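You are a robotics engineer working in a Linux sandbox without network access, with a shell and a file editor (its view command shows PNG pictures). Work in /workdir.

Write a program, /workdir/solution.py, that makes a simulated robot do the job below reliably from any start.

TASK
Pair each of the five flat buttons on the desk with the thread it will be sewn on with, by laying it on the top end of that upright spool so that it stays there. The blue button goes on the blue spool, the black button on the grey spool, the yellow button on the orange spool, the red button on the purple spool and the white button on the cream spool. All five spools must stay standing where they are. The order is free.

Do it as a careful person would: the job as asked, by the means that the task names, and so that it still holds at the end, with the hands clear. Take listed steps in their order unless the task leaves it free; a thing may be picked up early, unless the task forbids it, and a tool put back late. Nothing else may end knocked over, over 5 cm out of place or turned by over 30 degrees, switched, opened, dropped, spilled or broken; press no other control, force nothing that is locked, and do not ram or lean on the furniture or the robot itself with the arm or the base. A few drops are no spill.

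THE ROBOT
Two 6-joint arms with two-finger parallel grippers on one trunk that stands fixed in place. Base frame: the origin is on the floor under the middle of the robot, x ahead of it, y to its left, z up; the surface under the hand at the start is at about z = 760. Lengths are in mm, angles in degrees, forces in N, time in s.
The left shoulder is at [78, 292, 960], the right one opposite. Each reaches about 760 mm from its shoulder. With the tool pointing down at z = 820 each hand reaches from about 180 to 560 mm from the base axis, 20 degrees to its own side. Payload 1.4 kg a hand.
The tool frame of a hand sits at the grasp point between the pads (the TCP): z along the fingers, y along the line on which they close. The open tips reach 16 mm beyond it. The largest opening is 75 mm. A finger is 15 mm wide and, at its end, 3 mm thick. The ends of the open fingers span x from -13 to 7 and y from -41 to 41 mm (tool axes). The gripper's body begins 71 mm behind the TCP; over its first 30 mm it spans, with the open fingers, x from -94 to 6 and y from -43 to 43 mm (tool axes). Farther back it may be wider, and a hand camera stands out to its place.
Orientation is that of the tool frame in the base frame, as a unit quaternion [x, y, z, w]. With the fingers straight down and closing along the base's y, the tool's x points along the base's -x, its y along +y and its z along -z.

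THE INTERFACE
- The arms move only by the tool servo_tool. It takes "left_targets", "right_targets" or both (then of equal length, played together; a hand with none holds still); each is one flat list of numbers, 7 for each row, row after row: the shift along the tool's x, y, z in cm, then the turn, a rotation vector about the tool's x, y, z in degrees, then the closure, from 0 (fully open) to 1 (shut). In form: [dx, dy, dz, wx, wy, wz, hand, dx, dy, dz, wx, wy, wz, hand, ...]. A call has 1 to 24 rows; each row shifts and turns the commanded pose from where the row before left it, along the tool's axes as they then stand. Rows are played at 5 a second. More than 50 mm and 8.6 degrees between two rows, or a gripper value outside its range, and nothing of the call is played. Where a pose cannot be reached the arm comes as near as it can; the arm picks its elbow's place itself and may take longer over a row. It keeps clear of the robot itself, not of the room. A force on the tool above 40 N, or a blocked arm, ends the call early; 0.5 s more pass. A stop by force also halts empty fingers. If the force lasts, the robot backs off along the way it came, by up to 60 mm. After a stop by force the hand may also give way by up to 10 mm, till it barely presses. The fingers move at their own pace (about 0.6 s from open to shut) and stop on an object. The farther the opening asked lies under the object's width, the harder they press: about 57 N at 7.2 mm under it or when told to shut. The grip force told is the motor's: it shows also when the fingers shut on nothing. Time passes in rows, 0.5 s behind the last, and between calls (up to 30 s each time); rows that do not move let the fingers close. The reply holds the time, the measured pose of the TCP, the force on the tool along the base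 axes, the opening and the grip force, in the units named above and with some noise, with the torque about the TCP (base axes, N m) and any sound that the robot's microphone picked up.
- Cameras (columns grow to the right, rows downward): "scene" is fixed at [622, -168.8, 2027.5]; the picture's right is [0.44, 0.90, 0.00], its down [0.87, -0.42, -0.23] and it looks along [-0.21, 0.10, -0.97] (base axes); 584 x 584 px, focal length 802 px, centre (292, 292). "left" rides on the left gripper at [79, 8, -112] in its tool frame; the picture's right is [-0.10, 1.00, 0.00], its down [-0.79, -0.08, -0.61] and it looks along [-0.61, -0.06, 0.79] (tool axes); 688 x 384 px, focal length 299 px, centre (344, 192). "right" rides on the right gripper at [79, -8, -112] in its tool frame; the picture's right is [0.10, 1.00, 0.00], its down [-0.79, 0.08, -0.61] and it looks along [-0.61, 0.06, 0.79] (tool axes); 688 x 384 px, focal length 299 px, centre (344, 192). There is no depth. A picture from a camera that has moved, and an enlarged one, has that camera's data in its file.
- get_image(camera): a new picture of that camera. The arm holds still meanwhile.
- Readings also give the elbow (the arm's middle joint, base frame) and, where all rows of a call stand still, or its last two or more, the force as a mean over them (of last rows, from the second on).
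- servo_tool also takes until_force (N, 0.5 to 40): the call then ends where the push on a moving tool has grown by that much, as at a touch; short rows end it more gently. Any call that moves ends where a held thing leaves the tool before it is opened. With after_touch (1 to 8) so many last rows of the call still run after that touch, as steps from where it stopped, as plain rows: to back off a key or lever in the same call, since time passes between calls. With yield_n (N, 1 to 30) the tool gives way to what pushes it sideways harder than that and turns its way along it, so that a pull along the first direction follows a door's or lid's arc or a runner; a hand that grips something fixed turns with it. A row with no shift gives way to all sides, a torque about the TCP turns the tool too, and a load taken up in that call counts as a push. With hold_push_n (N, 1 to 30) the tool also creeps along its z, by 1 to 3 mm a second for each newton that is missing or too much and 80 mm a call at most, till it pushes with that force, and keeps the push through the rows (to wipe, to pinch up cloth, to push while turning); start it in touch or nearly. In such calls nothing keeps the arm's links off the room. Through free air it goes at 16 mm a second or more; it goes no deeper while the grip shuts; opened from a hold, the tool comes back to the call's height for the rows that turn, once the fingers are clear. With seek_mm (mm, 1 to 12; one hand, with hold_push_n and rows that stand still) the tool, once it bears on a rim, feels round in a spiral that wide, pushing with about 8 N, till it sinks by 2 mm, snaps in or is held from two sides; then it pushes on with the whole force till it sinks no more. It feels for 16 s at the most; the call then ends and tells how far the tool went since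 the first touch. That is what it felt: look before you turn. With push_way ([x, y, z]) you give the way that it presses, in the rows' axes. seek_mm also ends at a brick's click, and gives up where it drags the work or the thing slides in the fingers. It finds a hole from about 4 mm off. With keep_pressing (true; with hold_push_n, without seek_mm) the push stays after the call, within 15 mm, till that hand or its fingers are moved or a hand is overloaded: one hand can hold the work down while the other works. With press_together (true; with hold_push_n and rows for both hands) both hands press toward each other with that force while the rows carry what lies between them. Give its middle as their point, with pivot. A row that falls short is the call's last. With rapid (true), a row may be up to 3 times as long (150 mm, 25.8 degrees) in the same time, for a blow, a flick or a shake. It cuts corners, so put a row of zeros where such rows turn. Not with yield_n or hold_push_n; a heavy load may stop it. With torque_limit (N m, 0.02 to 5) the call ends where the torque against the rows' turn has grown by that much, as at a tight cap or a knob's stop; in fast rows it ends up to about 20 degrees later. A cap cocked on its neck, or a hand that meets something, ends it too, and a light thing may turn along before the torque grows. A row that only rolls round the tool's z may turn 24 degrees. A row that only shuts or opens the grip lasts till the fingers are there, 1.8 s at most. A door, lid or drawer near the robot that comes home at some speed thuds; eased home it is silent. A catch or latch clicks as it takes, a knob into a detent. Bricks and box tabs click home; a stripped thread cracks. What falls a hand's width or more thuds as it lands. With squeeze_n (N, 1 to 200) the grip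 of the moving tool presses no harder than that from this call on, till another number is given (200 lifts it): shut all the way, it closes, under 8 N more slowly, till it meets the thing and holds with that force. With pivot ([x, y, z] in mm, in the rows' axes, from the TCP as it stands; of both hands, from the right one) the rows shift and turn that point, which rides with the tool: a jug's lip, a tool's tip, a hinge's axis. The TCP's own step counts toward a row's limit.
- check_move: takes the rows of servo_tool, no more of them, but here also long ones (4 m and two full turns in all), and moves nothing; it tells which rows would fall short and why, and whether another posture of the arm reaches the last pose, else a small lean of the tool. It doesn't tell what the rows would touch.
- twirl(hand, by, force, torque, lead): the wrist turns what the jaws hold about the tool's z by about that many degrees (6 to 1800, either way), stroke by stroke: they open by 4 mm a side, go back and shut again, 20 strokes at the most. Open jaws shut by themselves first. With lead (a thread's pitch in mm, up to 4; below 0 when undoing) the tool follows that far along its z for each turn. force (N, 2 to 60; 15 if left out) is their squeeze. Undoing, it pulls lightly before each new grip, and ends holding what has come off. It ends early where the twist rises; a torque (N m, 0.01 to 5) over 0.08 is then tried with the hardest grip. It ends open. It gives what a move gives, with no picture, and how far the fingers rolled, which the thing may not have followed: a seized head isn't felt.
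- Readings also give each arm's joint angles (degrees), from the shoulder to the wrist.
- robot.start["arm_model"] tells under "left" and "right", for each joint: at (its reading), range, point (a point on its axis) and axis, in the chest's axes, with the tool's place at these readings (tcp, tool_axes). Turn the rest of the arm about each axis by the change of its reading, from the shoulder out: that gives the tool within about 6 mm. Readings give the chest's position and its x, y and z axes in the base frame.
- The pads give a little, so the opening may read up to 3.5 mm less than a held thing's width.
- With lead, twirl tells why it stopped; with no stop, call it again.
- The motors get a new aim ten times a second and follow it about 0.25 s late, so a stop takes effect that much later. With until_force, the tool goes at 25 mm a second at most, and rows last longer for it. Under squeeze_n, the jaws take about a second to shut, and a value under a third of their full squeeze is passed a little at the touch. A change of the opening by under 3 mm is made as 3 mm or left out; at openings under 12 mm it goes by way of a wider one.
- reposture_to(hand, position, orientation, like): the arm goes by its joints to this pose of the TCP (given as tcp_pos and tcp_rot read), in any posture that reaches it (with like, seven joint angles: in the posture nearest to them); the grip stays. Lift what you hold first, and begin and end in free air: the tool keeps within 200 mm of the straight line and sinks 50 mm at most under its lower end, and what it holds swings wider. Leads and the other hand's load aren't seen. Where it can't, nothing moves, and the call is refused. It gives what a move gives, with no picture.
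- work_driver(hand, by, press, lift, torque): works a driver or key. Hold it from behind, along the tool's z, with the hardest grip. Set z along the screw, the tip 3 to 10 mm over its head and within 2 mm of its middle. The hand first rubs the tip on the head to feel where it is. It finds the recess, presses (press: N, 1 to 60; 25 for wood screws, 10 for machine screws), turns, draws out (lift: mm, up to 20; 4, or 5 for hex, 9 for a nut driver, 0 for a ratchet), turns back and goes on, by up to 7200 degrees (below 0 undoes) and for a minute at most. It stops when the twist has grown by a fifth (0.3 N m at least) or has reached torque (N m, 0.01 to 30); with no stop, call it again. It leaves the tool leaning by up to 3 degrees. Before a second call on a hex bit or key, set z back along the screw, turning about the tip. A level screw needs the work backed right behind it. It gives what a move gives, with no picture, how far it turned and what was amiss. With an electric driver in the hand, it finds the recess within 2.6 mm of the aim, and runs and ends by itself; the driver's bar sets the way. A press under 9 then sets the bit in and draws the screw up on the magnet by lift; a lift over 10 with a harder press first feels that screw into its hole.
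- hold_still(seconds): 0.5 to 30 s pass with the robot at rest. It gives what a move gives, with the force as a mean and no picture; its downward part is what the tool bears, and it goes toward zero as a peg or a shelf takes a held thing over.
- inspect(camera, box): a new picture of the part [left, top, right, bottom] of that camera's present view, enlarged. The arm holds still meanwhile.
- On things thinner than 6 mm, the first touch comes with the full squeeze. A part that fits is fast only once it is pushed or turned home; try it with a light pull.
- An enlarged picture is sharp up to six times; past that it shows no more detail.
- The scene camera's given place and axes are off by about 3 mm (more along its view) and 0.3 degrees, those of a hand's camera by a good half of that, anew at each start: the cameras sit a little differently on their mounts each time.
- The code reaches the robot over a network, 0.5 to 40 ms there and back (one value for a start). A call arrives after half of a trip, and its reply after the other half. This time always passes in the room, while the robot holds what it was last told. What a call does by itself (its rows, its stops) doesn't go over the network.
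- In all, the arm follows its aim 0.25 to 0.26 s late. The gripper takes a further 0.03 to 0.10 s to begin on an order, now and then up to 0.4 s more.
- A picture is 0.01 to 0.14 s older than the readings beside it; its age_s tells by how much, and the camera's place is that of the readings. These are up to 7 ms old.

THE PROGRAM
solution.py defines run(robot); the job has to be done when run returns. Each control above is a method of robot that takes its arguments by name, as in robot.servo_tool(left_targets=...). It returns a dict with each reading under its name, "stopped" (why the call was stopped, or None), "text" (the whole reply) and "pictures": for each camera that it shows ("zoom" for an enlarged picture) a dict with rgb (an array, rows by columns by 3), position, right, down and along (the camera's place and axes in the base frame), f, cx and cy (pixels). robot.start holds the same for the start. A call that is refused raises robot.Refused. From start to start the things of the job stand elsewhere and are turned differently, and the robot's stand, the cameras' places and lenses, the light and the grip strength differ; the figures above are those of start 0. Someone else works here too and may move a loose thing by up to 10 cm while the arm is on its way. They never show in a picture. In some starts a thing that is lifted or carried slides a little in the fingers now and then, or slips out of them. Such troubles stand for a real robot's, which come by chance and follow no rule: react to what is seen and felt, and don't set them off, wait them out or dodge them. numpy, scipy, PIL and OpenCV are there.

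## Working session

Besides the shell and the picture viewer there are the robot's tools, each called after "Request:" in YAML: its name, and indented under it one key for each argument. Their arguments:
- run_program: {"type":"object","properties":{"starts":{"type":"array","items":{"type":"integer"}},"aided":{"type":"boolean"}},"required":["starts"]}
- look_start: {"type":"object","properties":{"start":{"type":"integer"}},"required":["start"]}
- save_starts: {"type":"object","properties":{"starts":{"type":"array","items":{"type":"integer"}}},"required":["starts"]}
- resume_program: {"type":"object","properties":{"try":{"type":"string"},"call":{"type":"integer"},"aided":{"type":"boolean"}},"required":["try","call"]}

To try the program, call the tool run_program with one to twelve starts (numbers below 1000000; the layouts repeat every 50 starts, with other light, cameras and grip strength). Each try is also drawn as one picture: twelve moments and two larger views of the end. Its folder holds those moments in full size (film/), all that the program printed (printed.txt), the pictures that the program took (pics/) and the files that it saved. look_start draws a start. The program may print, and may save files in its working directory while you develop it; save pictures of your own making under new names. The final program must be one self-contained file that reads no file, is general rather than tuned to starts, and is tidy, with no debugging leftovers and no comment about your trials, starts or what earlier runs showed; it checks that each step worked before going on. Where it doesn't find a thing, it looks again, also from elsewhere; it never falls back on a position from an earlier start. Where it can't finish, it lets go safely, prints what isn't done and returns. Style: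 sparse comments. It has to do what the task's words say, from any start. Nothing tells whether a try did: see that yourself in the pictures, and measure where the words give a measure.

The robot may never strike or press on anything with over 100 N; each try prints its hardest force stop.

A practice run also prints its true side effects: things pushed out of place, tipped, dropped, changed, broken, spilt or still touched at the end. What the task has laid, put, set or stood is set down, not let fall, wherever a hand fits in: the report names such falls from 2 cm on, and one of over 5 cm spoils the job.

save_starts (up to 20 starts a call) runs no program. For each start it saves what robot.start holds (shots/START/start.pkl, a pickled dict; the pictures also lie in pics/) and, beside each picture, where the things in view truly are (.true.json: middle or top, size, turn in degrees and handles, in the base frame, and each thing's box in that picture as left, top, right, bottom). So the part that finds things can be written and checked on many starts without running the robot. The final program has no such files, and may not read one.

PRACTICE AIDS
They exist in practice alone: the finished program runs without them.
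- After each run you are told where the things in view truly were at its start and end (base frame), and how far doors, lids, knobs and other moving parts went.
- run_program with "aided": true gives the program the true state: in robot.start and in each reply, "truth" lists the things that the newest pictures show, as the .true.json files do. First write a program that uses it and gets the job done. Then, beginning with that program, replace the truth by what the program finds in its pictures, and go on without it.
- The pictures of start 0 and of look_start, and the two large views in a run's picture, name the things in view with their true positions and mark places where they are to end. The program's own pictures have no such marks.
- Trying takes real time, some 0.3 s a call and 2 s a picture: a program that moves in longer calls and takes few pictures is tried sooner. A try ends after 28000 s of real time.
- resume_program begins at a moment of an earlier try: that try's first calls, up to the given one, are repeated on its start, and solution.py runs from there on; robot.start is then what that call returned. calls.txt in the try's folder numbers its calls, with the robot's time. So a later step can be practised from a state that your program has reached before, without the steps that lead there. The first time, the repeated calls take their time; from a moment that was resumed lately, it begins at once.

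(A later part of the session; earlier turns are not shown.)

Request:
run_program:
  starts: [30,31,32,33,34,35,36,37,38,39]

```text
start 30: the program ran to its end; ended at 294 s after 318 calls; force stops 0; side effects: none; picture: runs/021_start30/film.png
truly, at the start (base frame, mm): button middle [301.0, -272.0, 762.0], turned 154.0 degrees; thread spool middle [474.0, -181.0, 789.0], turned 164.0 degrees; button middle [360.0, -118.0, 762.0], turned 149.0 degrees; thread spool middle [460.0, -108.0, 789.0], turned 4.0 degrees; button middle [416.0, -65.0, 762.0], turned 74.0 degrees; thread spool middle [515.0, -48.0, 789.0], turned -98.0 degrees; button middle [387.0, 143.0, 762.0], turned -86.0 degrees; thread spool middle [441.0, 146.0, 789.0], turned 116.0 degrees; button middle [332.0, 269.0, 762.0], turned 116.0 degrees; thread spool middle [450.0, 194.0, 789.0], turned -142.0 degrees; sewing thread middle [585.0, -268.0, 760.0]; wrist strap middle [576.0, -430.0, 762.0]; pair of shorts middle [667.0, -46.0, 766.0], its own corners [[589.0, 87.0, 761.0], [575.0, 91.0, 761.0], [605.0, -271.0, 762.0], [555.0, -148.0, 762.0]], 56% lying open; charging cable plug middle [625.0, -448.0, 763.0], turned -54.0 degrees
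truly, at the end (base frame, mm): button middle [474.0, -181.0, 820.0], turned 160.0 degrees; thread spool middle [474.0, -181.0, 789.0], turned 164.0 degrees; button middle [459.0, -109.0, 820.0], turned 145.0 degrees; thread spool middle [460.0, -108.0, 789.0], turned 4.0 degrees; button middle [515.0, -48.0, 820.0], turned 55.0 degrees; thread spool middle [515.0, -48.0, 789.0], turned -98.0 degrees; button middle [441.0, 147.0, 820.0], turned -104.0 degrees; thread spool middle [441.0, 146.0, 789.0], turned 116.0 degrees; button middle [449.0, 194.0, 820.0], turned 119.0 degrees; thread spool middle [450.0, 194.0, 789.0], turned -142.0 degrees; wrist strap middle [576.0, -430.0, 762.0]
the blue button lies on the blue spool
the black button lies on the grey spool
the yellow button lies on the orange spool
the red button lies on the purple spool
the white button lies on the cream spool

start 31: the program ran to its end; ended at 323 s after 325 calls; force stops 0; side effects: none; picture: runs/021_start31/film.png
truly, at the start (base frame, mm): button middle [408.0, -342.0, 762.0], turned -155.0 degrees; thread spool middle [509.0, -338.0, 789.0], turned -168.0 degrees; button middle [344.0, -227.0, 762.0], turned 25.0 degrees; thread spool middle [511.0, -210.0, 789.0], turned 142.0 degrees; button middle [433.0, -180.0, 762.0], turned -21.0 degrees; thread spool middle [539.0, -129.0, 789.0], turned -107.0 degrees; button middle [363.0, 50.0, 762.0], turned -38.0 degrees; thread spool middle [503.0, 52.0, 789.0], turned 81.0 degrees; button middle [339.0, 179.0, 762.0], turned 154.0 degrees; thread spool middle [489.0, 182.0, 789.0], turned -28.0 degrees; sewing thread middle [635.0, -368.0, 760.0]; pair of shorts middle [717.0, -146.0, 766.0], its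 own corners [[639.0, -13.0, 761.0], [625.0, -9.0, 761.0], [655.0, -371.0, 762.0], [605.0, -248.0, 762.0]], 56% lying open; wrist strap middle [626.0, -530.0, 762.0]
truly, at the end (base frame, mm): button middle [509.0, -339.0, 820.0], turned -164.0 degrees; thread spool middle [509.0, -338.0, 789.0], turned -168.0 degrees; button middle [510.0, -211.0, 820.0], turned 23.0 degrees; thread spool middle [511.0, -210.0, 789.0], turned 142.0 degrees; button middle [539.0, -129.0, 820.0], turned -20.0 degrees; thread spool middle [539.0, -129.0, 789.0], turned -107.0 degrees; button middle [504.0, 51.0, 820.0], turned -31.0 degrees; thread spool middle [503.0, 52.0, 789.0], turned 81.0 degrees; button middle [488.0, 183.0, 820.0], turned 161.0 degrees; thread spool middle [489.0, 182.0, 789.0], turned -28.0 degrees; wrist strap middle [626.0, -530.0, 762.0]
blue button: the blue button has moved
the blue button lies on the blue spool
the black button lies on the grey spool
the yellow button lies on the orange spool
the red button lies on the purple spool
the white button lies on the cream spool

start 32: the program ran to its end; ended at 312 s after 336 calls; force stops 0; side effects: none; picture: runs/021_start32/film.png
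truly, at the start (base frame, mm): button middle [418.0, -285.0, 762.0], turned -173.0 degrees; thread spool middle [515.0, -241.0, 789.0], turned -61.0 degrees; button middle [328.0, -181.0, 762.0], turned 51.0 degrees; thread spool middle [490.0, -136.0, 789.0], turned -92.0 degrees; button middle [370.0, -103.0, 762.0], turned -145.0 degrees; thread spool middle [501.0, -9.0, 789.0], turned 69.0 degrees; button middle [341.0, 114.0, 762.0], turned -14.0 degrees; thread spool middle [500.0, 80.0, 789.0], turned -90.0 degrees; button middle [468.0, 157.0, 762.0], turned 51.0 degrees; thread spool middle [504.0, 195.0, 789.0], turned -54.0 degrees
truly, at the end (base frame, mm): button middle [516.0, -242.0, 820.0], turned -174.0 degrees; thread spool middle [515.0, -241.0, 789.0], turned -61.0 degrees; button middle [490.0, -136.0, 820.0], turned 48.0 degrees; thread spool middle [490.0, -136.0, 789.0], turned -92.0 degrees; button middle [501.0, -8.0, 820.0], turned -133.0 degrees; thread spool middle [501.0, -9.0, 789.0], turned 69.0 degrees; button middle [500.0, 80.0, 820.0], turned -11.0 degrees; thread spool middle [500.0, 80.0, 789.0], turned -90.0 degrees; button middle [503.0, 196.0, 820.0], turned 16.0 degrees; thread spool middle [504.0, 195.0, 789.0], turned -54.0 degrees; wrist strap middle [626.0, -480.0, 762.0]
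the blue button lies on the blue spool
the black button lies on the grey spool
the yellow button lies on the orange spool
the red button lies on the purple spool
the white button lies on the cream spool

start 33: the program ran to its end; ended at 310 s after 311 calls; force stops 0; side effects: none; picture: runs/021_start33/film.png
truly, at the start (base frame, mm): button middle [360.0, -319.0, 762.0], turned 87.0 degrees; thread spool middle [464.0, -251.0, 789.0], turned -117.0 degrees; button middle [358.0, -206.0, 762.0], turned -28.0 degrees; thread spool middle [436.0, -195.0, 789.0], turned -3.0 degrees; button middle [384.0, -106.0, 762.0], turned -2.0 degrees; thread spool middle [519.0, -74.0, 789.0], turned 13.0 degrees; button middle [282.0, 86.0, 762.0], turned -59.0 degrees; thread spool middle [445.0, 89.0, 789.0], turned 3.0 degrees; button middle [370.0, 239.0, 762.0], turned -116.0 degrees; thread spool middle [431.0, 207.0, 789.0], turned 102.0 degrees; sewing thread middle [585.0, -318.0, 760.0]; pair of shorts middle [667.0, -96.0, 766.0], its own corners [[589.0, 37.0, 761.0], [575.0, 41.0, 761.0], [605.0, -321.0, 762.0], [555.0, -197.0, 762.0]], 56% lying open
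truly, at the end (base frame, mm): button middle [463.0, -251.0, 820.0], turned 93.0 degrees; thread spool middle [464.0, -251.0, 789.0], turned -117.0 degrees; button middle [436.0, -195.0, 820.0], turned -40.0 degrees; thread spool middle [436.0, -195.0, 789.0], turned -3.0 degrees; button middle [520.0, -74.0, 820.0], turned -4.0 degrees; thread spool middle [519.0, -74.0, 789.0], turned 13.0 degrees; button middle [444.0, 90.0, 820.0], turned -50.0 degrees; thread spool middle [445.0, 89.0, 789.0], turned 3.0 degrees; button middle [431.0, 207.0, 820.0], turned -110.0 degrees; thread spool middle [431.0, 207.0, 789.0], turned 102.0 degrees; wrist strap middle [576.0, -480.0, 762.0]
black button: the black button has moved
the blue button lies on the blue spool
the black button lies on the grey spool
the yellow button lies on the orange spool
the red button lies on the purple spool
the white button lies on the cream spool

start 34: the program ran to its end; ended at 289 s after 276 calls; force stops 0; side effects: none; picture: runs/021_start34/film.png
truly, at the start (base frame, mm): button middle [346.0, -242.0, 762.0], turned 174.0 degrees; thread spool middle [510.0, -260.0, 789.0], turned -90.0 degrees; button middle [348.0, -132.0, 762.0], turned -24.0 degrees; thread spool middle [488.0, -128.0, 789.0], turned 176.0 degrees; button middle [405.0, -106.0, 762.0], turned 124.0 degrees; thread spool middle [543.0, -10.0, 789.0], turned -88.0 degrees; button middle [376.0, 83.0, 762.0], turned 97.0 degrees; thread spool middle [486.0, 140.0, 789.0], turned 151.0 degrees; button middle [385.0, 162.0, 762.0], turned -151.0 degrees; thread spool middle [435.0, 218.0, 789.0], turned 171.0 degrees; sewing thread middle [635.0, -318.0, 760.0]; wrist strap middle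 [626.0, -480.0, 762.0]; pair of shorts middle [717.0, -96.0, 766.0], its own corners [[639.0, 37.0, 761.0], [625.0, 41.0, 761.0], [655.0, -321.0, 762.0], [605.0, -198.0, 762.0]], 56% lying open
truly, at the end (base frame, mm): button middle [509.0, -259.0, 820.0], turned 171.0 degrees; thread spool middle [510.0, -260.0, 789.0], turned -90.0 degrees; button middle [486.0, -129.0, 820.0], turned -29.0 degrees; thread spool middle [488.0, -128.0, 789.0], turned 176.0 degrees; button middle [543.0, -10.0, 820.0], turned 125.0 degrees; thread spool middle [543.0, -10.0, 789.0], turned -88.0 degrees; button middle [485.0, 140.0, 820.0], turned 106.0 degrees; thread spool middle [486.0, 140.0, 789.0], turned 151.0 degrees; button middle [436.0, 218.0, 820.0], turned -144.0 degrees; thread spool middle [435.0, 218.0, 789.0], turned 171.0 degrees
the blue button lies on the blue spool
the black button lies on the grey spool
the yellow button lies on the orange spool
the red button lies on the purple spool
the white button lies on the cream spool

start 35: the program ran to its end; ended at 316 s after 304 calls; force stops 0; side effects: none; picture: runs/021_start35/film.png
truly, at the start (base frame, mm): button middle [332.0, -354.0, 762.0], turned 49.0 degrees; thread spool middle [415.0, -279.0, 789.0], turned -127.0 degrees; button middle [357.0, -166.0, 762.0], turned -174.0 degrees; thread spool middle [430.0, -164.0, 789.0], turned 39.0 degrees; button middle [266.0, -84.0, 762.0], turned 50.0 degrees; thread spool middle [489.0, -80.0, 789.0], turned -60.0 degrees; button middle [277.0, 97.0, 762.0], turned -59.0 degrees; thread spool middle [452.0, 92.0, 789.0], turned -106.0 degrees; button middle [390.0, 177.0, 762.0], turned -126.0 degrees; thread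 spool middle [467.0, 155.0, 789.0], turned 133.0 degrees; wrist strap middle [576.0, -480.0, 762.0]; charging cable plug middle [625.0, -498.0, 763.0], turned -54.0 degrees; power bank middle [661.0, -565.0, 772.0], turned -101.0 degrees; pair of shorts middle [667.0, -96.0, 766.0], its own corners [[589.0, 37.0, 761.0], [575.0, 41.0, 761.0], [605.0, -321.0, 762.0], [555.0, -198.0, 762.0]], 56% lying open; sewing thread middle [585.0, -318.0, 760.0]
truly, at the end (base frame, mm): button middle [414.0, -279.0, 820.0], turned 57.0 degrees; thread spool middle [415.0, -279.0, 789.0], turned -127.0 degrees; button middle [429.0, -164.0, 820.0], turned -176.0 degrees; thread spool middle [430.0, -164.0, 789.0], turned 39.0 degrees; button middle [490.0, -80.0, 820.0], turned 31.0 degrees; thread spool middle [489.0, -80.0, 789.0], turned -60.0 degrees; button middle [452.0, 92.0, 820.0], turned -47.0 degrees; thread spool middle [452.0, 92.0, 789.0], turned -106.0 degrees; button middle [467.0, 156.0, 820.0], turned -126.0 degrees; thread spool middle [467.0, 155.0, 789.0], turned 133.0 degrees; wrist strap middle [576.0, -480.0, 762.0]
red button: the red button is not where it was
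the blue button lies on the blue spool
the black button lies on the grey spool
the yellow button lies on the orange spool
the red button lies on the purple spool
the white button lies on the cream spool

start 36: the program ran to its end; ended at 292 s after 311 calls; force stops 0; side effects: none; picture: runs/021_start36/film.png
truly, at the start (base frame, mm): button middle [393.0, -332.0, 762.0], turned 138.0 degrees; thread spool middle [510.0, -260.0, 789.0], turned -90.0 degrees; button middle [309.0, -156.0, 762.0], turned -160.0 degrees; thread spool middle [515.0, -191.0, 789.0], turned -155.0 degrees; button middle [442.0, -119.0, 762.0], turned -147.0 degrees; thread spool middle [549.0, -89.0, 789.0], turned 98.0 degrees; button middle [326.0, 60.0, 762.0], turned -166.0 degrees; thread spool middle [505.0, 84.0, 789.0], turned 122.0 degrees; button middle [448.0, 151.0, 762.0], turned 73.0 degrees; thread spool middle [520.0, 147.0, 789.0], turned 144.0 degrees; wrist strap middle [626.0, -480.0, 762.0]; charging cable plug middle [675.0, -498.0, 763.0], turned -54.0 degrees
truly, at the end (base frame, mm): button middle [510.0, -261.0, 820.0], turned 145.0 degrees; thread spool middle [510.0, -260.0, 789.0], turned -90.0 degrees; button middle [514.0, -192.0, 820.0], turned -169.0 degrees; thread spool middle [515.0, -191.0, 789.0], turned -155.0 degrees; button middle [550.0, -89.0, 820.0], turned -148.0 degrees; thread spool middle [549.0, -89.0, 789.0], turned 98.0 degrees; button middle [504.0, 84.0, 820.0], turned -157.0 degrees; thread spool middle [505.0, 84.0, 789.0], turned 122.0 degrees; button middle [520.0, 148.0, 820.0], turned 74.0 degrees; thread spool middle [520.0, 147.0, 789.0], turned 144.0 degrees
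the blue button lies on the blue spool
the black button lies on the grey spool
the yellow button lies on the orange spool
the red button lies on the purple spool
the white button lies on the cream spool

start 37: the program ran to its end; ended at 273 s after 265 calls; force stops 0; side effects: none; picture: runs/021_start37/film.png
truly, at the start (base frame, mm): button middle [442.0, -248.0, 762.0], turned 160.0 degrees; thread spool middle [498.0, -183.0, 789.0], turned 85.0 degrees; button middle [336.0, -106.0, 762.0], turned 77.0 degrees; thread spool middle [492.0, -133.0, 789.0], turned 6.0 degrees; button middle [464.0, -75.0, 762.0], turned 172.0 degrees; thread spool middle [497.0, 9.0, 789.0], turned 166.0 degrees; button middle [389.0, 147.0, 762.0], turned -178.0 degrees; thread spool middle [512.0, 131.0, 789.0], turned 155.0 degrees; button middle [389.0, 299.0, 762.0], turned 35.0 degrees; thread spool middle [493.0, 253.0, 789.0], turned 86.0 degrees; sewing thread middle [635.0, -268.0, 760.0]; pair of shorts middle [717.0, -46.0, 766.0], its own corners [[639.0, 87.0, 761.0], [625.0, 91.0, 761.0], [655.0, -271.0, 762.0], [605.0, -148.0, 762.0]], 56% lying open; wrist strap middle [626.0, -430.0, 762.0]
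truly, at the end (base frame, mm): button middle [497.0, -183.0, 820.0], turned 164.0 degrees; thread spool middle [498.0, -183.0, 789.0], turned 85.0 degrees; button middle [492.0, -134.0, 820.0], turned 67.0 degrees; thread spool middle [492.0, -133.0, 789.0], turned 6.0 degrees; button middle [498.0, 8.0, 820.0], turned 176.0 degrees; thread spool middle [497.0, 9.0, 789.0], turned 166.0 degrees; button middle [512.0, 132.0, 820.0], turned -174.0 degrees; thread spool middle [512.0, 131.0, 789.0], turned 155.0 degrees; button middle [493.0, 252.0, 820.0], turned 32.0 degrees; thread spool middle [493.0, 253.0, 789.0], turned 86.0 degrees
the blue button lies on the blue spool
the black button lies on the grey spool
the yellow button lies on the orange spool
the red button lies on the purple spool
the white button lies on the cream spool

start 38: the program ran to its end; ended at 320 s after 342 calls; force stops 0; side effects: none; picture: runs/021_start38/film.png
truly, at the start (base frame, mm): button middle [347.0, -195.0, 762.0], turned 68.0 degrees; thread spool middle [484.0, -239.0, 789.0], turned -44.0 degrees; button middle [316.0, -115.0, 762.0], turned -154.0 degrees; thread spool middle [485.0, -88.0, 789.0], turned -162.0 degrees; button middle [392.0, -60.0, 762.0], turned 110.0 degrees; thread spool middle [546.0, 12.0, 789.0], turned 98.0 degrees; button middle [332.0, 158.0, 762.0], turned -48.0 degrees; thread spool middle [488.0, 135.0, 789.0], turned 69.0 degrees; button middle [464.0, 231.0, 762.0], turned -99.0 degrees; thread spool middle [497.0, 263.0, 789.0], turned 149.0 degrees; sewing thread middle [635.0, -268.0, 760.0]
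truly, at the end (base frame, mm): button middle [484.0, -239.0, 820.0], turned 60.0 degrees; thread spool middle [484.0, -239.0, 789.0], turned -44.0 degrees; button middle [484.0, -89.0, 820.0], turned -160.0 degrees; thread spool middle [485.0, -88.0, 789.0], turned -162.0 degrees; button middle [547.0, 12.0, 820.0], turned 112.0 degrees; thread spool middle [546.0, 12.0, 789.0], turned 98.0 degrees; button middle [486.0, 136.0, 820.0], turned -44.0 degrees; thread spool middle [488.0, 135.0, 789.0], turned 70.0 degrees; button middle [498.0, 262.0, 820.0], turned -121.0 degrees; thread spool middle [497.0, 263.0, 789.0], turned 149.0 degrees
the blue button lies on the blue spool
the black button lies on the grey spool
the yellow button lies on the orange spool
the red button lies on the purple spool
the white button lies on the cream spool

start 39: the program ran to its end; ended at 310 s after 309 calls; force stops 0; side effects: none; picture: runs/021_start39/film.png
truly, at the start (base frame, mm): button middle [320.0, -238.0, 762.0], turned 138.0 degrees; thread spool middle [516.0, -200.0, 789.0], turned -112.0 degrees; button middle [416.0, -128.0, 762.0], turned -53.0 degrees; thread spool middle [483.0, -89.0, 789.0], turned -28.0 degrees; button middle [347.0, -71.0, 762.0], turned 64.0 degrees; thread spool middle [469.0, 5.0, 789.0], turned -19.0 degrees; button middle [427.0, 167.0, 762.0], turned -136.0 degrees; thread spool middle [497.0, 141.0, 789.0], turned -79.0 degrees; button middle [330.0, 321.0, 762.0], turned 177.0 degrees; thread spool middle [531.0, 221.0, 789.0], turned -16.0 degrees; wrist strap middle [626.0, -430.0, 762.0]
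truly, at the end (base frame, mm): button middle [516.0, -201.0, 820.0], turned 137.0 degrees; thread spool middle [516.0, -200.0, 789.0], turned -112.0 degrees; button middle [483.0, -89.0, 820.0], turned -61.0 degrees; thread spool middle [483.0, -89.0, 789.0], turned -28.0 degrees; button middle [470.0, 5.0, 820.0], turned 75.0 degrees; thread spool middle [469.0, 5.0, 789.0], turned -19.0 degrees; button middle [497.0, 141.0, 820.0], turned -129.0 degrees; thread spool middle [497.0, 141.0, 789.0], turned -79.0 degrees; button middle [532.0, 221.0, 820.0], turned 170.0 degrees; thread spool middle [531.0, 221.0, 789.0], turned -16.0 degrees
the blue button lies on the blue spool
the black button lies on the grey spool
the yellow button lies on the orange spool
the red button lies on the purple spool
the white button lies on the cream spool
```

View /workdir/runs/021_start35/film.png

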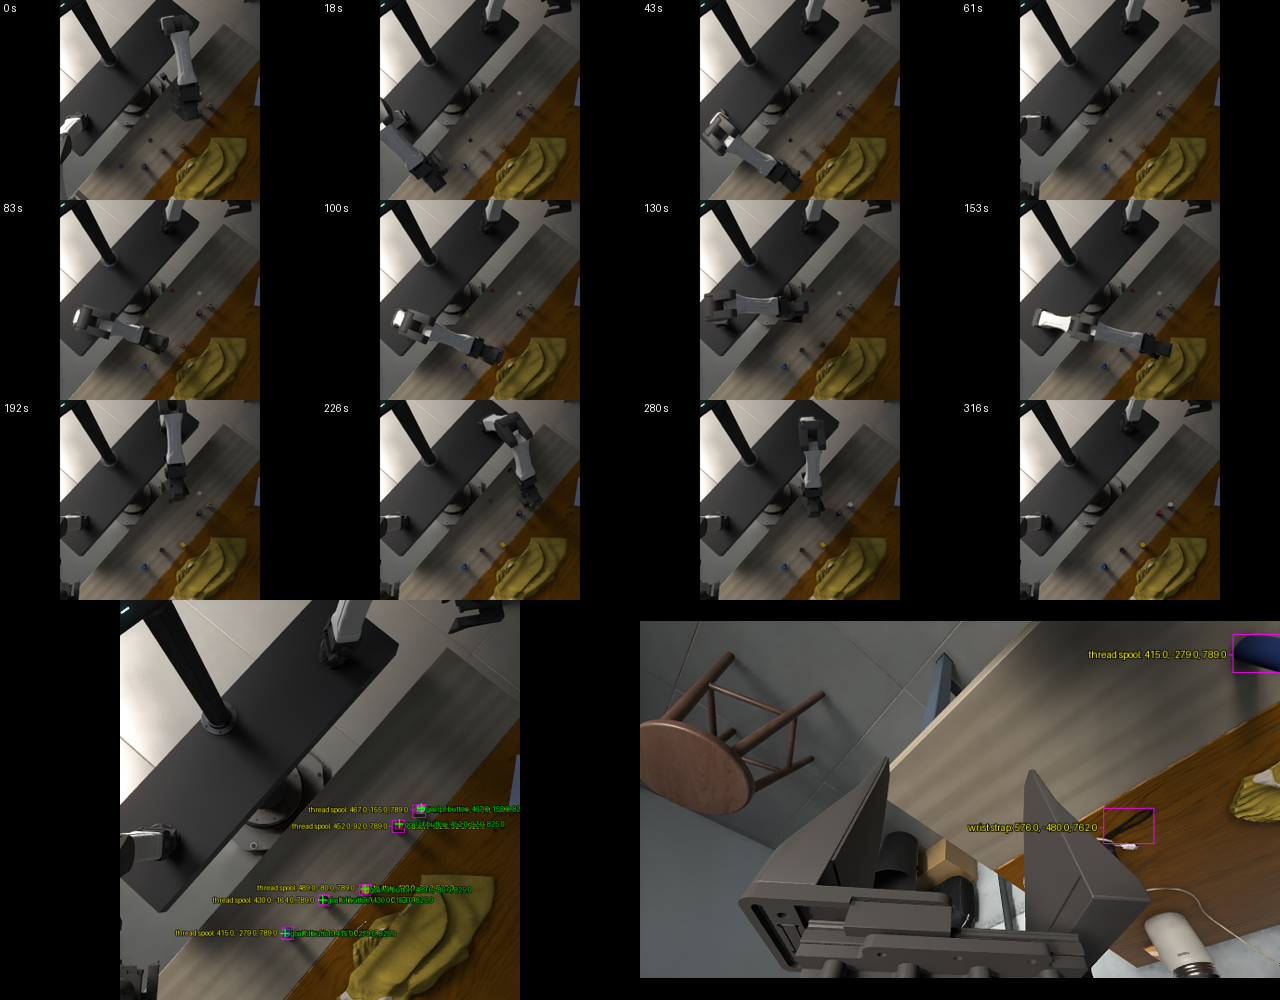

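Request:
run_program:
  starts: [40,41,42,43,44,45,46,47,48,49]

```text
start 40: the program ran to its end; ended at 305 s after 291 calls; force stops 0; side effects: none; picture: runs/022_start40/film.png
truly, at the start (base frame, mm): button middle [401.0, -211.0, 762.0], turned -75.0 degrees; thread spool middle [560.0, -210.0, 789.0], turned -90.0 degrees; button middle [398.0, -150.0, 762.0], turned -171.0 degrees; thread spool middle [548.0, -106.0, 789.0], turned 66.0 degrees; button middle [360.0, -66.0, 762.0], turned 156.0 degrees; thread spool middle [565.0, 28.0, 789.0], turned -64.0 degrees; button middle [470.0, 145.0, 762.0], turned 135.0 degrees; thread spool middle [553.0, 105.0, 789.0], turned -109.0 degrees; button middle [388.0, 294.0, 762.0], turned 37.0 degrees; thread spool middle [529.0, 250.0, 789.0], turned -31.0 degrees
truly, at the end (base frame, mm): button middle [560.0, -212.0, 820.0], turned -77.0 degrees; thread spool middle [560.0, -210.0, 789.0], turned -90.0 degrees; button middle [546.0, -107.0, 820.0], turned -172.0 degrees; thread spool middle [548.0, -106.0, 789.0], turned 66.0 degrees; button middle [566.0, 26.0, 820.0], turned 163.0 degrees; thread spool middle [565.0, 28.0, 789.0], turned -64.0 degrees; button middle [553.0, 104.0, 820.0], turned 135.0 degrees; thread spool middle [553.0, 105.0, 789.0], turned -109.0 degrees; button middle [529.0, 249.0, 820.0], turned 33.0 degrees; thread spool middle [529.0, 250.0, 789.0], turned -31.0 degrees
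the blue button lies on the blue spool
the black button lies on the grey spool
the yellow button lies on the orange spool
the red button lies on the purple spool
the white button lies on the cream spool

start 41: the program ran to its end; ended at 287 s after 290 calls; force stops 0; side effects: none; picture: runs/022_start41/film.png
truly, at the start (base frame, mm): button middle [308.0, -293.0, 762.0], turned 121.0 degrees; thread spool middle [501.0, -311.0, 789.0], turned -9.0 degrees; button middle [421.0, -198.0, 762.0], turned 101.0 degrees; thread spool middle [501.0, -156.0, 789.0], turned -135.0 degrees; button middle [371.0, -134.0, 762.0], turned -14.0 degrees; thread spool middle [544.0, -68.0, 789.0], turned 123.0 degrees; button middle [393.0, 77.0, 762.0], turned 13.0 degrees; thread spool middle [512.0, 79.0, 789.0], turned -23.0 degrees; button middle [419.0, 161.0, 762.0], turned -11.0 degrees; thread spool middle [466.0, 220.0, 789.0], turned 73.0 degrees; sewing thread middle [635.0, -318.0, 760.0]; pair of shorts middle [717.0, -96.0, 766.0], its own corners [[639.0, 37.0, 761.0], [625.0, 41.0, 761.0], [655.0, -321.0, 762.0], [605.0, -197.0, 762.0]], 56% lying open; wrist strap middle [626.0, -480.0, 762.0]
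truly, at the end (base frame, mm): button middle [501.0, -312.0, 820.0], turned 119.0 degrees; thread spool middle [501.0, -311.0, 789.0], turned -9.0 degrees; button middle [500.0, -155.0, 820.0], turned 104.0 degrees; thread spool middle [501.0, -156.0, 789.0], turned -135.0 degrees; button middle [544.0, -67.0, 820.0], turned -6.0 degrees; thread spool middle [544.0, -68.0, 789.0], turned 123.0 degrees; button middle [512.0, 79.0, 820.0], turned 17.0 degrees; thread spool middle [512.0, 79.0, 789.0], turned -23.0 degrees; button middle [465.0, 220.0, 820.0], turned -5.0 degrees; thread spool middle [466.0, 220.0, 789.0], turned 73.0 degrees
the blue button lies on the blue spool
the black button lies on the grey spool
the yellow button lies on the orange spool
the red button lies on the purple spool
the white button lies on the cream spool

start 42: the program ran to its end; ended at 321 s after 303 calls; force stops 0; side effects: none; picture: runs/022_start42/film.png
truly, at the start (base frame, mm): button middle [394.0, -304.0, 762.0], turned -174.0 degrees; thread spool middle [557.0, -244.0, 789.0], turned 88.0 degrees; button middle [451.0, -148.0, 762.0], turned 57.0 degrees; thread spool middle [545.0, -130.0, 789.0], turned 14.0 degrees; button middle [479.0, -112.0, 762.0], turned 9.0 degrees; thread spool middle [584.0, -35.0, 789.0], turned 9.0 degrees; button middle [458.0, 106.0, 762.0], turned 45.0 degrees; thread spool middle [581.0, 61.0, 789.0], turned 163.0 degrees; button middle [414.0, 122.0, 762.0], turned 68.0 degrees; thread spool middle [533.0, 231.0, 789.0], turned 139.0 degrees
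truly, at the end (base frame, mm): button middle [555.0, -244.0, 820.0], turned -170.0 degrees; thread spool middle [557.0, -244.0, 789.0], turned 88.0 degrees; button middle [545.0, -130.0, 820.0], turned 57.0 degrees; thread spool middle [545.0, -130.0, 789.0], turned 14.0 degrees; button middle [585.0, -35.0, 820.0], turned 13.0 degrees; thread spool middle [584.0, -35.0, 789.0], turned 9.0 degrees; button middle [581.0, 62.0, 820.0], turned 45.0 degrees; thread spool middle [581.0, 61.0, 789.0], turned 163.0 degrees; button middle [534.0, 230.0, 820.0], turned 78.0 degrees; thread spool middle [533.0, 231.0, 789.0], turned 139.0 degrees
the blue button lies on the blue spool
the black button lies on the grey spool
the yellow button lies on the orange spool
the red button lies on the purple spool
the white button lies on the cream spool

start 43: the program ran to its end; ended at 300 s after 296 calls; force stops 0; side effects: none; picture: runs/022_start43/film.png
truly, at the start (base frame, mm): button middle [353.0, -275.0, 762.0], turned -164.0 degrees; thread spool middle [434.0, -303.0, 789.0], turned 136.0 degrees; button middle [357.0, -198.0, 762.0], turned 126.0 degrees; thread spool middle [454.0, -180.0, 789.0], turned -22.0 degrees; button middle [319.0, -111.0, 762.0], turned 92.0 degrees; thread spool middle [427.0, -45.0, 789.0], turned -121.0 degrees; button middle [285.0, 139.0, 762.0], turned -128.0 degrees; thread spool middle [454.0, 84.0, 789.0], turned 31.0 degrees; button middle [352.0, 240.0, 762.0], turned -148.0 degrees; thread spool middle [475.0, 216.0, 789.0], turned -107.0 degrees; wrist strap middle [576.0, -480.0, 762.0]; pair of shorts middle [667.0, -96.0, 766.0], its own corners [[589.0, 37.0, 761.0], [575.0, 41.0, 761.0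], [605.0, -321.0, 762.0], [555.0, -197.0, 762.0]], 56% lying open
truly, at the end (base frame, mm): button middle [434.0, -303.0, 820.0], turned -168.0 degrees; thread spool middle [434.0, -303.0, 789.0], turned 136.0 degrees; button middle [454.0, -180.0, 820.0], turned 125.0 degrees; thread spool middle [454.0, -180.0, 789.0], turned -22.0 degrees; button middle [427.0, -45.0, 820.0], turned 93.0 degrees; thread spool middle [427.0, -45.0, 789.0], turned -121.0 degrees; button middle [454.0, 83.0, 820.0], turned -124.0 degrees; thread spool middle [454.0, 84.0, 789.0], turned 31.0 degrees; button middle [474.0, 216.0, 820.0], turned -148.0 degrees; thread spool middle [475.0, 216.0, 789.0], turned -107.0 degrees; wrist strap middle [576.0, -480.0, 762.0]; charging cable plug middle [625.0, -498.0, 763.0], turned -54.0 degrees
the blue button lies on the blue spool
the black button lies on the grey spool
the yellow button lies on the orange spool
the red button lies on the purple spool
the white button lies on the cream spool

start 44: the program ran to its end; ended at 273 s after 288 calls; force stops 0; side effects: none; picture: runs/022_start44/film.png
truly, at the start (base frame, mm): button middle [388.0, -225.0, 762.0], turned 116.0 degrees; thread spool middle [510.0, -210.0, 789.0], turned -90.0 degrees; button middle [337.0, -129.0, 762.0], turned -20.0 degrees; thread spool middle [511.0, -106.0, 789.0], turned 178.0 degrees; button middle [372.0, -80.0, 762.0], turned -32.0 degrees; thread spool middle [533.0, -48.0, 789.0], turned -159.0 degrees; button middle [384.0, 137.0, 762.0], turned 166.0 degrees; thread spool middle [497.0, 80.0, 789.0], turned -36.0 degrees; button middle [387.0, 306.0, 762.0], turned 86.0 degrees; thread spool middle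 [449.0, 269.0, 789.0], turned -41.0 degrees; sewing thread middle [635.0, -268.0, 760.0]; wrist strap middle [626.0, -430.0, 762.0]; pair of shorts middle [717.0, -46.0, 766.0], its own corners [[639.0, 87.0, 761.0], [625.0, 91.0, 761.0], [655.0, -271.0, 762.0], [605.0, -148.0, 762.0]], 56% lying open
truly, at the end (base frame, mm): button middle [510.0, -211.0, 820.0], turned 115.0 degrees; thread spool middle [510.0, -210.0, 789.0], turned -90.0 degrees; button middle [511.0, -107.0, 820.0], turned -25.0 degrees; thread spool middle [511.0, -106.0, 789.0], turned 178.0 degrees; button middle [533.0, -48.0, 820.0], turned -34.0 degrees; thread spool middle [533.0, -48.0, 789.0], turned -159.0 degrees; button middle [498.0, 79.0, 820.0], turned 164.0 degrees; thread spool middle [497.0, 80.0, 789.0], turned -36.0 degrees; button middle [450.0, 269.0, 820.0], turned 92.0 degrees; thread spool middle [449.0, 269.0, 789.0], turned -41.0 degrees
the blue button lies on the blue spool
the black button lies on the grey spool
the yellow button lies on the orange spool
the red button lies on the purple spool
the white button lies on the cream spool

start 45: the program ran to its end; ended at 286 s after 283 calls; force stops 0; side effects: none; picture: runs/022_start45/film.png
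truly, at the start (base frame, mm): button middle [343.0, -320.0, 762.0], turned -71.0 degrees; thread spool middle [492.0, -254.0, 789.0], turned -97.0 degrees; button middle [308.0, -202.0, 762.0], turned -106.0 degrees; thread spool middle [456.0, -143.0, 789.0], turned 151.0 degrees; button middle [325.0, -90.0, 762.0], turned -148.0 degrees; thread spool middle [530.0, -55.0, 789.0], turned 116.0 degrees; button middle [385.0, 69.0, 762.0], turned 46.0 degrees; thread spool middle [484.0, 128.0, 789.0], turned -151.0 degrees; button middle [348.0, 163.0, 762.0], turned -147.0 degrees; thread spool middle [457.0, 218.0, 789.0], turned -31.0 degrees
truly, at the end (base frame, mm): button middle [492.0, -254.0, 820.0], turned -65.0 degrees; thread spool middle [492.0, -254.0, 789.0], turned -97.0 degrees; button middle [455.0, -143.0, 820.0], turned -106.0 degrees; thread spool middle [456.0, -143.0, 789.0], turned 151.0 degrees; button middle [531.0, -55.0, 820.0], turned -155.0 degrees; thread spool middle [530.0, -55.0, 789.0], turned 116.0 degrees; button middle [484.0, 127.0, 820.0], turned 54.0 degrees; thread spool middle [484.0, 128.0, 789.0], turned -151.0 degrees; button middle [456.0, 218.0, 820.0], turned -138.0 degrees; thread spool middle [457.0, 218.0, 789.0], turned -31.0 degrees; wrist strap middle [626.0, -480.0, 762.0]
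the blue button lies on the blue spool
the black button lies on the grey spool
the yellow button lies on the orange spool
the red button lies on the purple spool
the white button lies on the cream spool

start 46: the program ran to its end; ended at 297 s after 296 calls; force stops 0; side effects: none; picture: runs/022_start46/film.png
truly, at the start (base frame, mm): button middle [372.0, -302.0, 762.0], turned 92.0 degrees; thread spool middle [458.0, -354.0, 789.0], turned 56.0 degrees; button middle [369.0, -213.0, 762.0], turned 103.0 degrees; thread spool middle [465.0, -206.0, 789.0], turned 80.0 degrees; button middle [439.0, -166.0, 762.0], turned 20.0 degrees; thread spool middle [520.0, -84.0, 789.0], turned -58.0 degrees; button middle [416.0, 49.0, 762.0], turned -46.0 degrees; thread spool middle [521.0, 25.0, 789.0], turned -167.0 degrees; button middle [421.0, 194.0, 762.0], turned 41.0 degrees; thread spool middle [514.0, 163.0, 789.0], turned 154.0 degrees; sewing thread middle [635.0, -368.0, 760.0]
truly, at the end (base frame, mm): button middle [459.0, -354.0, 820.0], turned 88.0 degrees; thread spool middle [458.0, -354.0, 789.0], turned 56.0 degrees; button middle [463.0, -207.0, 820.0], turned 101.0 degrees; thread spool middle [465.0, -206.0, 789.0], turned 80.0 degrees; button middle [519.0, -84.0, 820.0], turned 27.0 degrees; thread spool middle [520.0, -84.0, 789.0], turned -58.0 degrees; button middle [520.0, 26.0, 820.0], turned -43.0 degrees; thread spool middle [521.0, 25.0, 789.0], turned -167.0 degrees; button middle [514.0, 163.0, 820.0], turned 41.0 degrees; thread spool middle [514.0, 163.0, 789.0], turned 154.0 degrees; wrist strap middle [626.0, -530.0, 762.0]
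the blue button lies on the blue spool
the black button lies on the grey spool
the yellow button lies on the orange spool
the red button lies on the purple spool
the white button lies on the cream spool

start 47: the program ran to its end; ended at 689 s after 676 calls; force stops 0; side effects: none; picture: runs/022_start47/film.png
truly, at the start (base frame, mm): button middle [386.0, -273.0, 762.0], turned 103.0 degrees; thread spool middle [493.0, -260.0, 789.0], turned 130.0 degrees; button middle [384.0, -126.0, 762.0], turned 178.0 degrees; thread spool middle [494.0, -121.0, 789.0], turned -106.0 degrees; button middle [460.0, -91.0, 762.0], turned -94.0 degrees; thread spool middle [541.0, 4.0, 789.0], turned -54.0 degrees; button middle [393.0, 83.0, 762.0], turned 95.0 degrees; thread spool middle [504.0, 94.0, 789.0], turned -29.0 degrees; button middle [472.0, 263.0, 762.0], turned -155.0 degrees; thread spool middle [513.0, 149.0, 789.0], turned 82.0 degrees; sewing thread middle [635.0, -318.0, 760.0]; pair of shorts middle [717.0, -96.0, 766.0], its own corners [[639.0, 37.0, 761.0], [625.0, 41.0, 761.0], [655.0, -321.0, 762.0], [605.0, -198.0, 762.0]], 56% lying open; wrist strap middle [626.0, -480.0, 762.0]
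truly, at the end (base frame, mm): button middle [492.0, -260.0, 820.0], turned 105.0 degrees; thread spool middle [493.0, -260.0, 789.0], turned 130.0 degrees; button middle [513.0, 149.0, 820.0], turned -154.0 degrees; thread spool middle [494.0, -121.0, 789.0], turned -106.0 degrees; button middle [541.0, 4.0, 820.0], turned -78.0 degrees; thread spool middle [541.0, 4.0, 789.0], turned -54.0 degrees; button middle [504.0, 94.0, 820.0], turned 99.0 degrees; thread spool middle [504.0, 94.0, 789.0], turned -29.0 degrees; button middle [472.0, 263.0, 762.0], turned -155.0 degrees; thread spool middle [513.0, 149.0, 789.0], turned 82.0 degrees
truly, parts that move: blue door tag turns from -35 (shut) to 35 (open) degrees: -0 at the start, -0 to -0 on the way, -0 at the end
black button: the black button is not where it was
black button: no hand can get at the black button and reach its spool
black button: no hand can get at the black button and reach its spool
white button: the cream spool cannot be found
white button: the cream spool cannot be found
black button: no hand can get at the black button and reach its spool
white button: the cream spool cannot be found
black button: no hand can get at the black button and reach its spool
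white button: the cream spool cannot be found
the blue button lies on the blue spool
the black button is NOT on the grey spool
the yellow button lies on the orange spool
the red button lies on the purple spool
the white button is NOT on the cream spool

start 48: the program ran to its end; ended at 291 s after 316 calls; force stops 0; side effects: none; picture: runs/022_start48/film.png
truly, at the start (base frame, mm): button middle [462.0, -262.0, 762.0], turned -149.0 degrees; thread spool middle [518.0, -275.0, 789.0], turned 81.0 degrees; button middle [358.0, -149.0, 762.0], turned -118.0 degrees; thread spool middle [507.0, -171.0, 789.0], turned 66.0 degrees; button middle [387.0, -99.0, 762.0], turned 13.0 degrees; thread spool middle [584.0, -71.0, 789.0], turned 174.0 degrees; button middle [488.0, 95.0, 762.0], turned 145.0 degrees; thread spool middle [545.0, 116.0, 789.0], turned -31.0 degrees; button middle [476.0, 289.0, 762.0], turned -8.0 degrees; thread spool middle [519.0, 190.0, 789.0], turned 42.0 degrees; sewing thread middle [685.0, -318.0, 760.0]
truly, at the end (base frame, mm): button middle [518.0, -276.0, 820.0], turned -134.0 degrees; thread spool middle [518.0, -275.0, 789.0], turned 81.0 degrees; button middle [506.0, -172.0, 820.0], turned -124.0 degrees; thread spool middle [507.0, -171.0, 789.0], turned 66.0 degrees; button middle [585.0, -72.0, 820.0], turned 8.0 degrees; thread spool middle [584.0, -71.0, 789.0], turned 174.0 degrees; button middle [545.0, 117.0, 820.0], turned 124.0 degrees; thread spool middle [545.0, 116.0, 789.0], turned -31.0 degrees; button middle [519.0, 190.0, 820.0], turned -16.0 degrees; thread spool middle [519.0, 190.0, 789.0], turned 42.0 degrees
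the blue button lies on the blue spool
the black button lies on the grey spool
the yellow button lies on the orange spool
the red button lies on the purple spool
the white button lies on the cream spool

start 49: the program ran to its end; ended at 307 s after 346 calls; force stops 0; side effects: none; picture: runs/022_start49/film.png
truly, at the start (base frame, mm): button middle [426.0, -317.0, 762.0], turned -96.0 degrees; thread spool middle [449.0, -276.0, 789.0], turned -133.0 degrees; button middle [415.0, -177.0, 762.0], turned 113.0 degrees; thread spool middle [473.0, -185.0, 789.0], turned -27.0 degrees; button middle [422.0, -100.0, 762.0], turned 152.0 degrees; thread spool middle [547.0, -67.0, 789.0], turned 32.0 degrees; button middle [363.0, 42.0, 762.0], turned 64.0 degrees; thread spool middle [500.0, 80.0, 789.0], turned -90.0 degrees; button middle [316.0, 224.0, 762.0], turned -21.0 degrees; thread spool middle [508.0, 147.0, 789.0], turned 176.0 degrees; sewing thread middle [635.0, -318.0, 760.0]; wrist strap middle [626.0, -480.0, 762.0]
truly, at the end (base frame, mm): button middle [448.0, -276.0, 820.0], turned -27.0 degrees; thread spool middle [449.0, -276.0, 789.0], turned -133.0 degrees; button middle [471.0, -186.0, 820.0], turned 127.0 degrees; thread spool middle [473.0, -185.0, 789.0], turned -27.0 degrees; button middle [547.0, -67.0, 820.0], turned 149.0 degrees; thread spool middle [547.0, -67.0, 789.0], turned 32.0 degrees; button middle [499.0, 80.0, 820.0], turned 72.0 degrees; thread spool middle [500.0, 80.0, 789.0], turned -90.0 degrees; button middle [509.0, 148.0, 820.0], turned -21.0 degrees; thread spool middle [508.0, 147.0, 789.0], turned 176.0 degrees
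the blue button lies on the blue spool
the black button lies on the grey spool
the yellow button lies on the orange spool
the red button lies on the purple spool
the white button lies on the cream spool
```

```bash
cd /workdir && md5sum solution.py && ls runs/022_start47 runs/022_start47/pics | head -100 && cat runs/022_start47/printed.txt && wc -l src/*.py
```

```text
26ad1b8b678315af7d502922f333f390  solution.py
runs/022_start47:
calls.txt
film
film.png
pics
printed.txt
solution.py

runs/022_start47/pics:
000_left.json
000_left.png
000_right.json
000_right.png
000_scene.json
000_scene.png
004_zoom.json
004_zoom.png
005_zoom.json
005_zoom.png
006_zoom.json
006_zoom.png
007_zoom.json
007_zoom.png
008_zoom.json
008_zoom.png
009_zoom.json
009_zoom.png
010_zoom.json
010_zoom.png
012_zoom.json
012_zoom.png
013_zoom.json
013_zoom.png
018_zoom.json
018_zoom.png
019_right.json
019_right.png
024_right.json
024_right.png
027_zoom.json
027_zoom.png
029_zoom.json
029_zoom.png
031_zoom.json
031_zoom.png
038_zoom.json
038_zoom.png
042_zoom.json
042_zoom.png
049_zoom.json
049_zoom.png
051_zoom.json
051_zoom.png
054_zoom.json
054_zoom.png
057_right.json
057_right.png
058_zoom.json
058_zoom.png
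061_zoom.json
061_zoom.png
063_zoom.json
063_zoom.png
064_zoom.json
064_zoom.png
066_zoom.json
066_zoom.png
068_zoom.json
068_zoom.png
071_zoom.json
071_zoom.png
074_zoom.json
074_zoom.png
075_zoom.json
075_zoom.png
077_zoom.json
077_zoom.png
080_zoom.json
080_zoom.png
082_zoom.json
082_zoom.png
084_zoom.json
084_zoom.png
089_zoom.json
089_zoom.png
090_zoom.json
090_zoom.png
093_zoom.json
093_zoom.png
097_zoom.json
097_zoom.png
098_zoom.json
098_zoom.png
099_zoom.json
099_zoom.png
100_zoom.json
100_zoom.png
102_zoom.json
102_zoom.png
103_zoom.json
black button: the black button is not where it was
black button: no hand can get at the black button and reach its spool
black button: no hand can get at the black button and reach its spool
white button: the cream spool cannot be found
white button: the cream spool cannot be found
black button: no hand can get at the black button and reach its spool
white button: the cream spool cannot be found
black button: no hand can get at the black button and reach its spool
white button: the cream spool cannot be found
the blue button lies on the blue spool
the black button is NOT on the grey spool
the yellow button lies on the orange spool
the red button lies on the purple spool
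the white button is NOT on the cream spool
  106 src/a_head.py
  250 src/b_vision.py
   75 src/c_find.py
  264 src/d_arm.py
  127 src/e_map.py
  340 src/f_job.py
 1162 total
```

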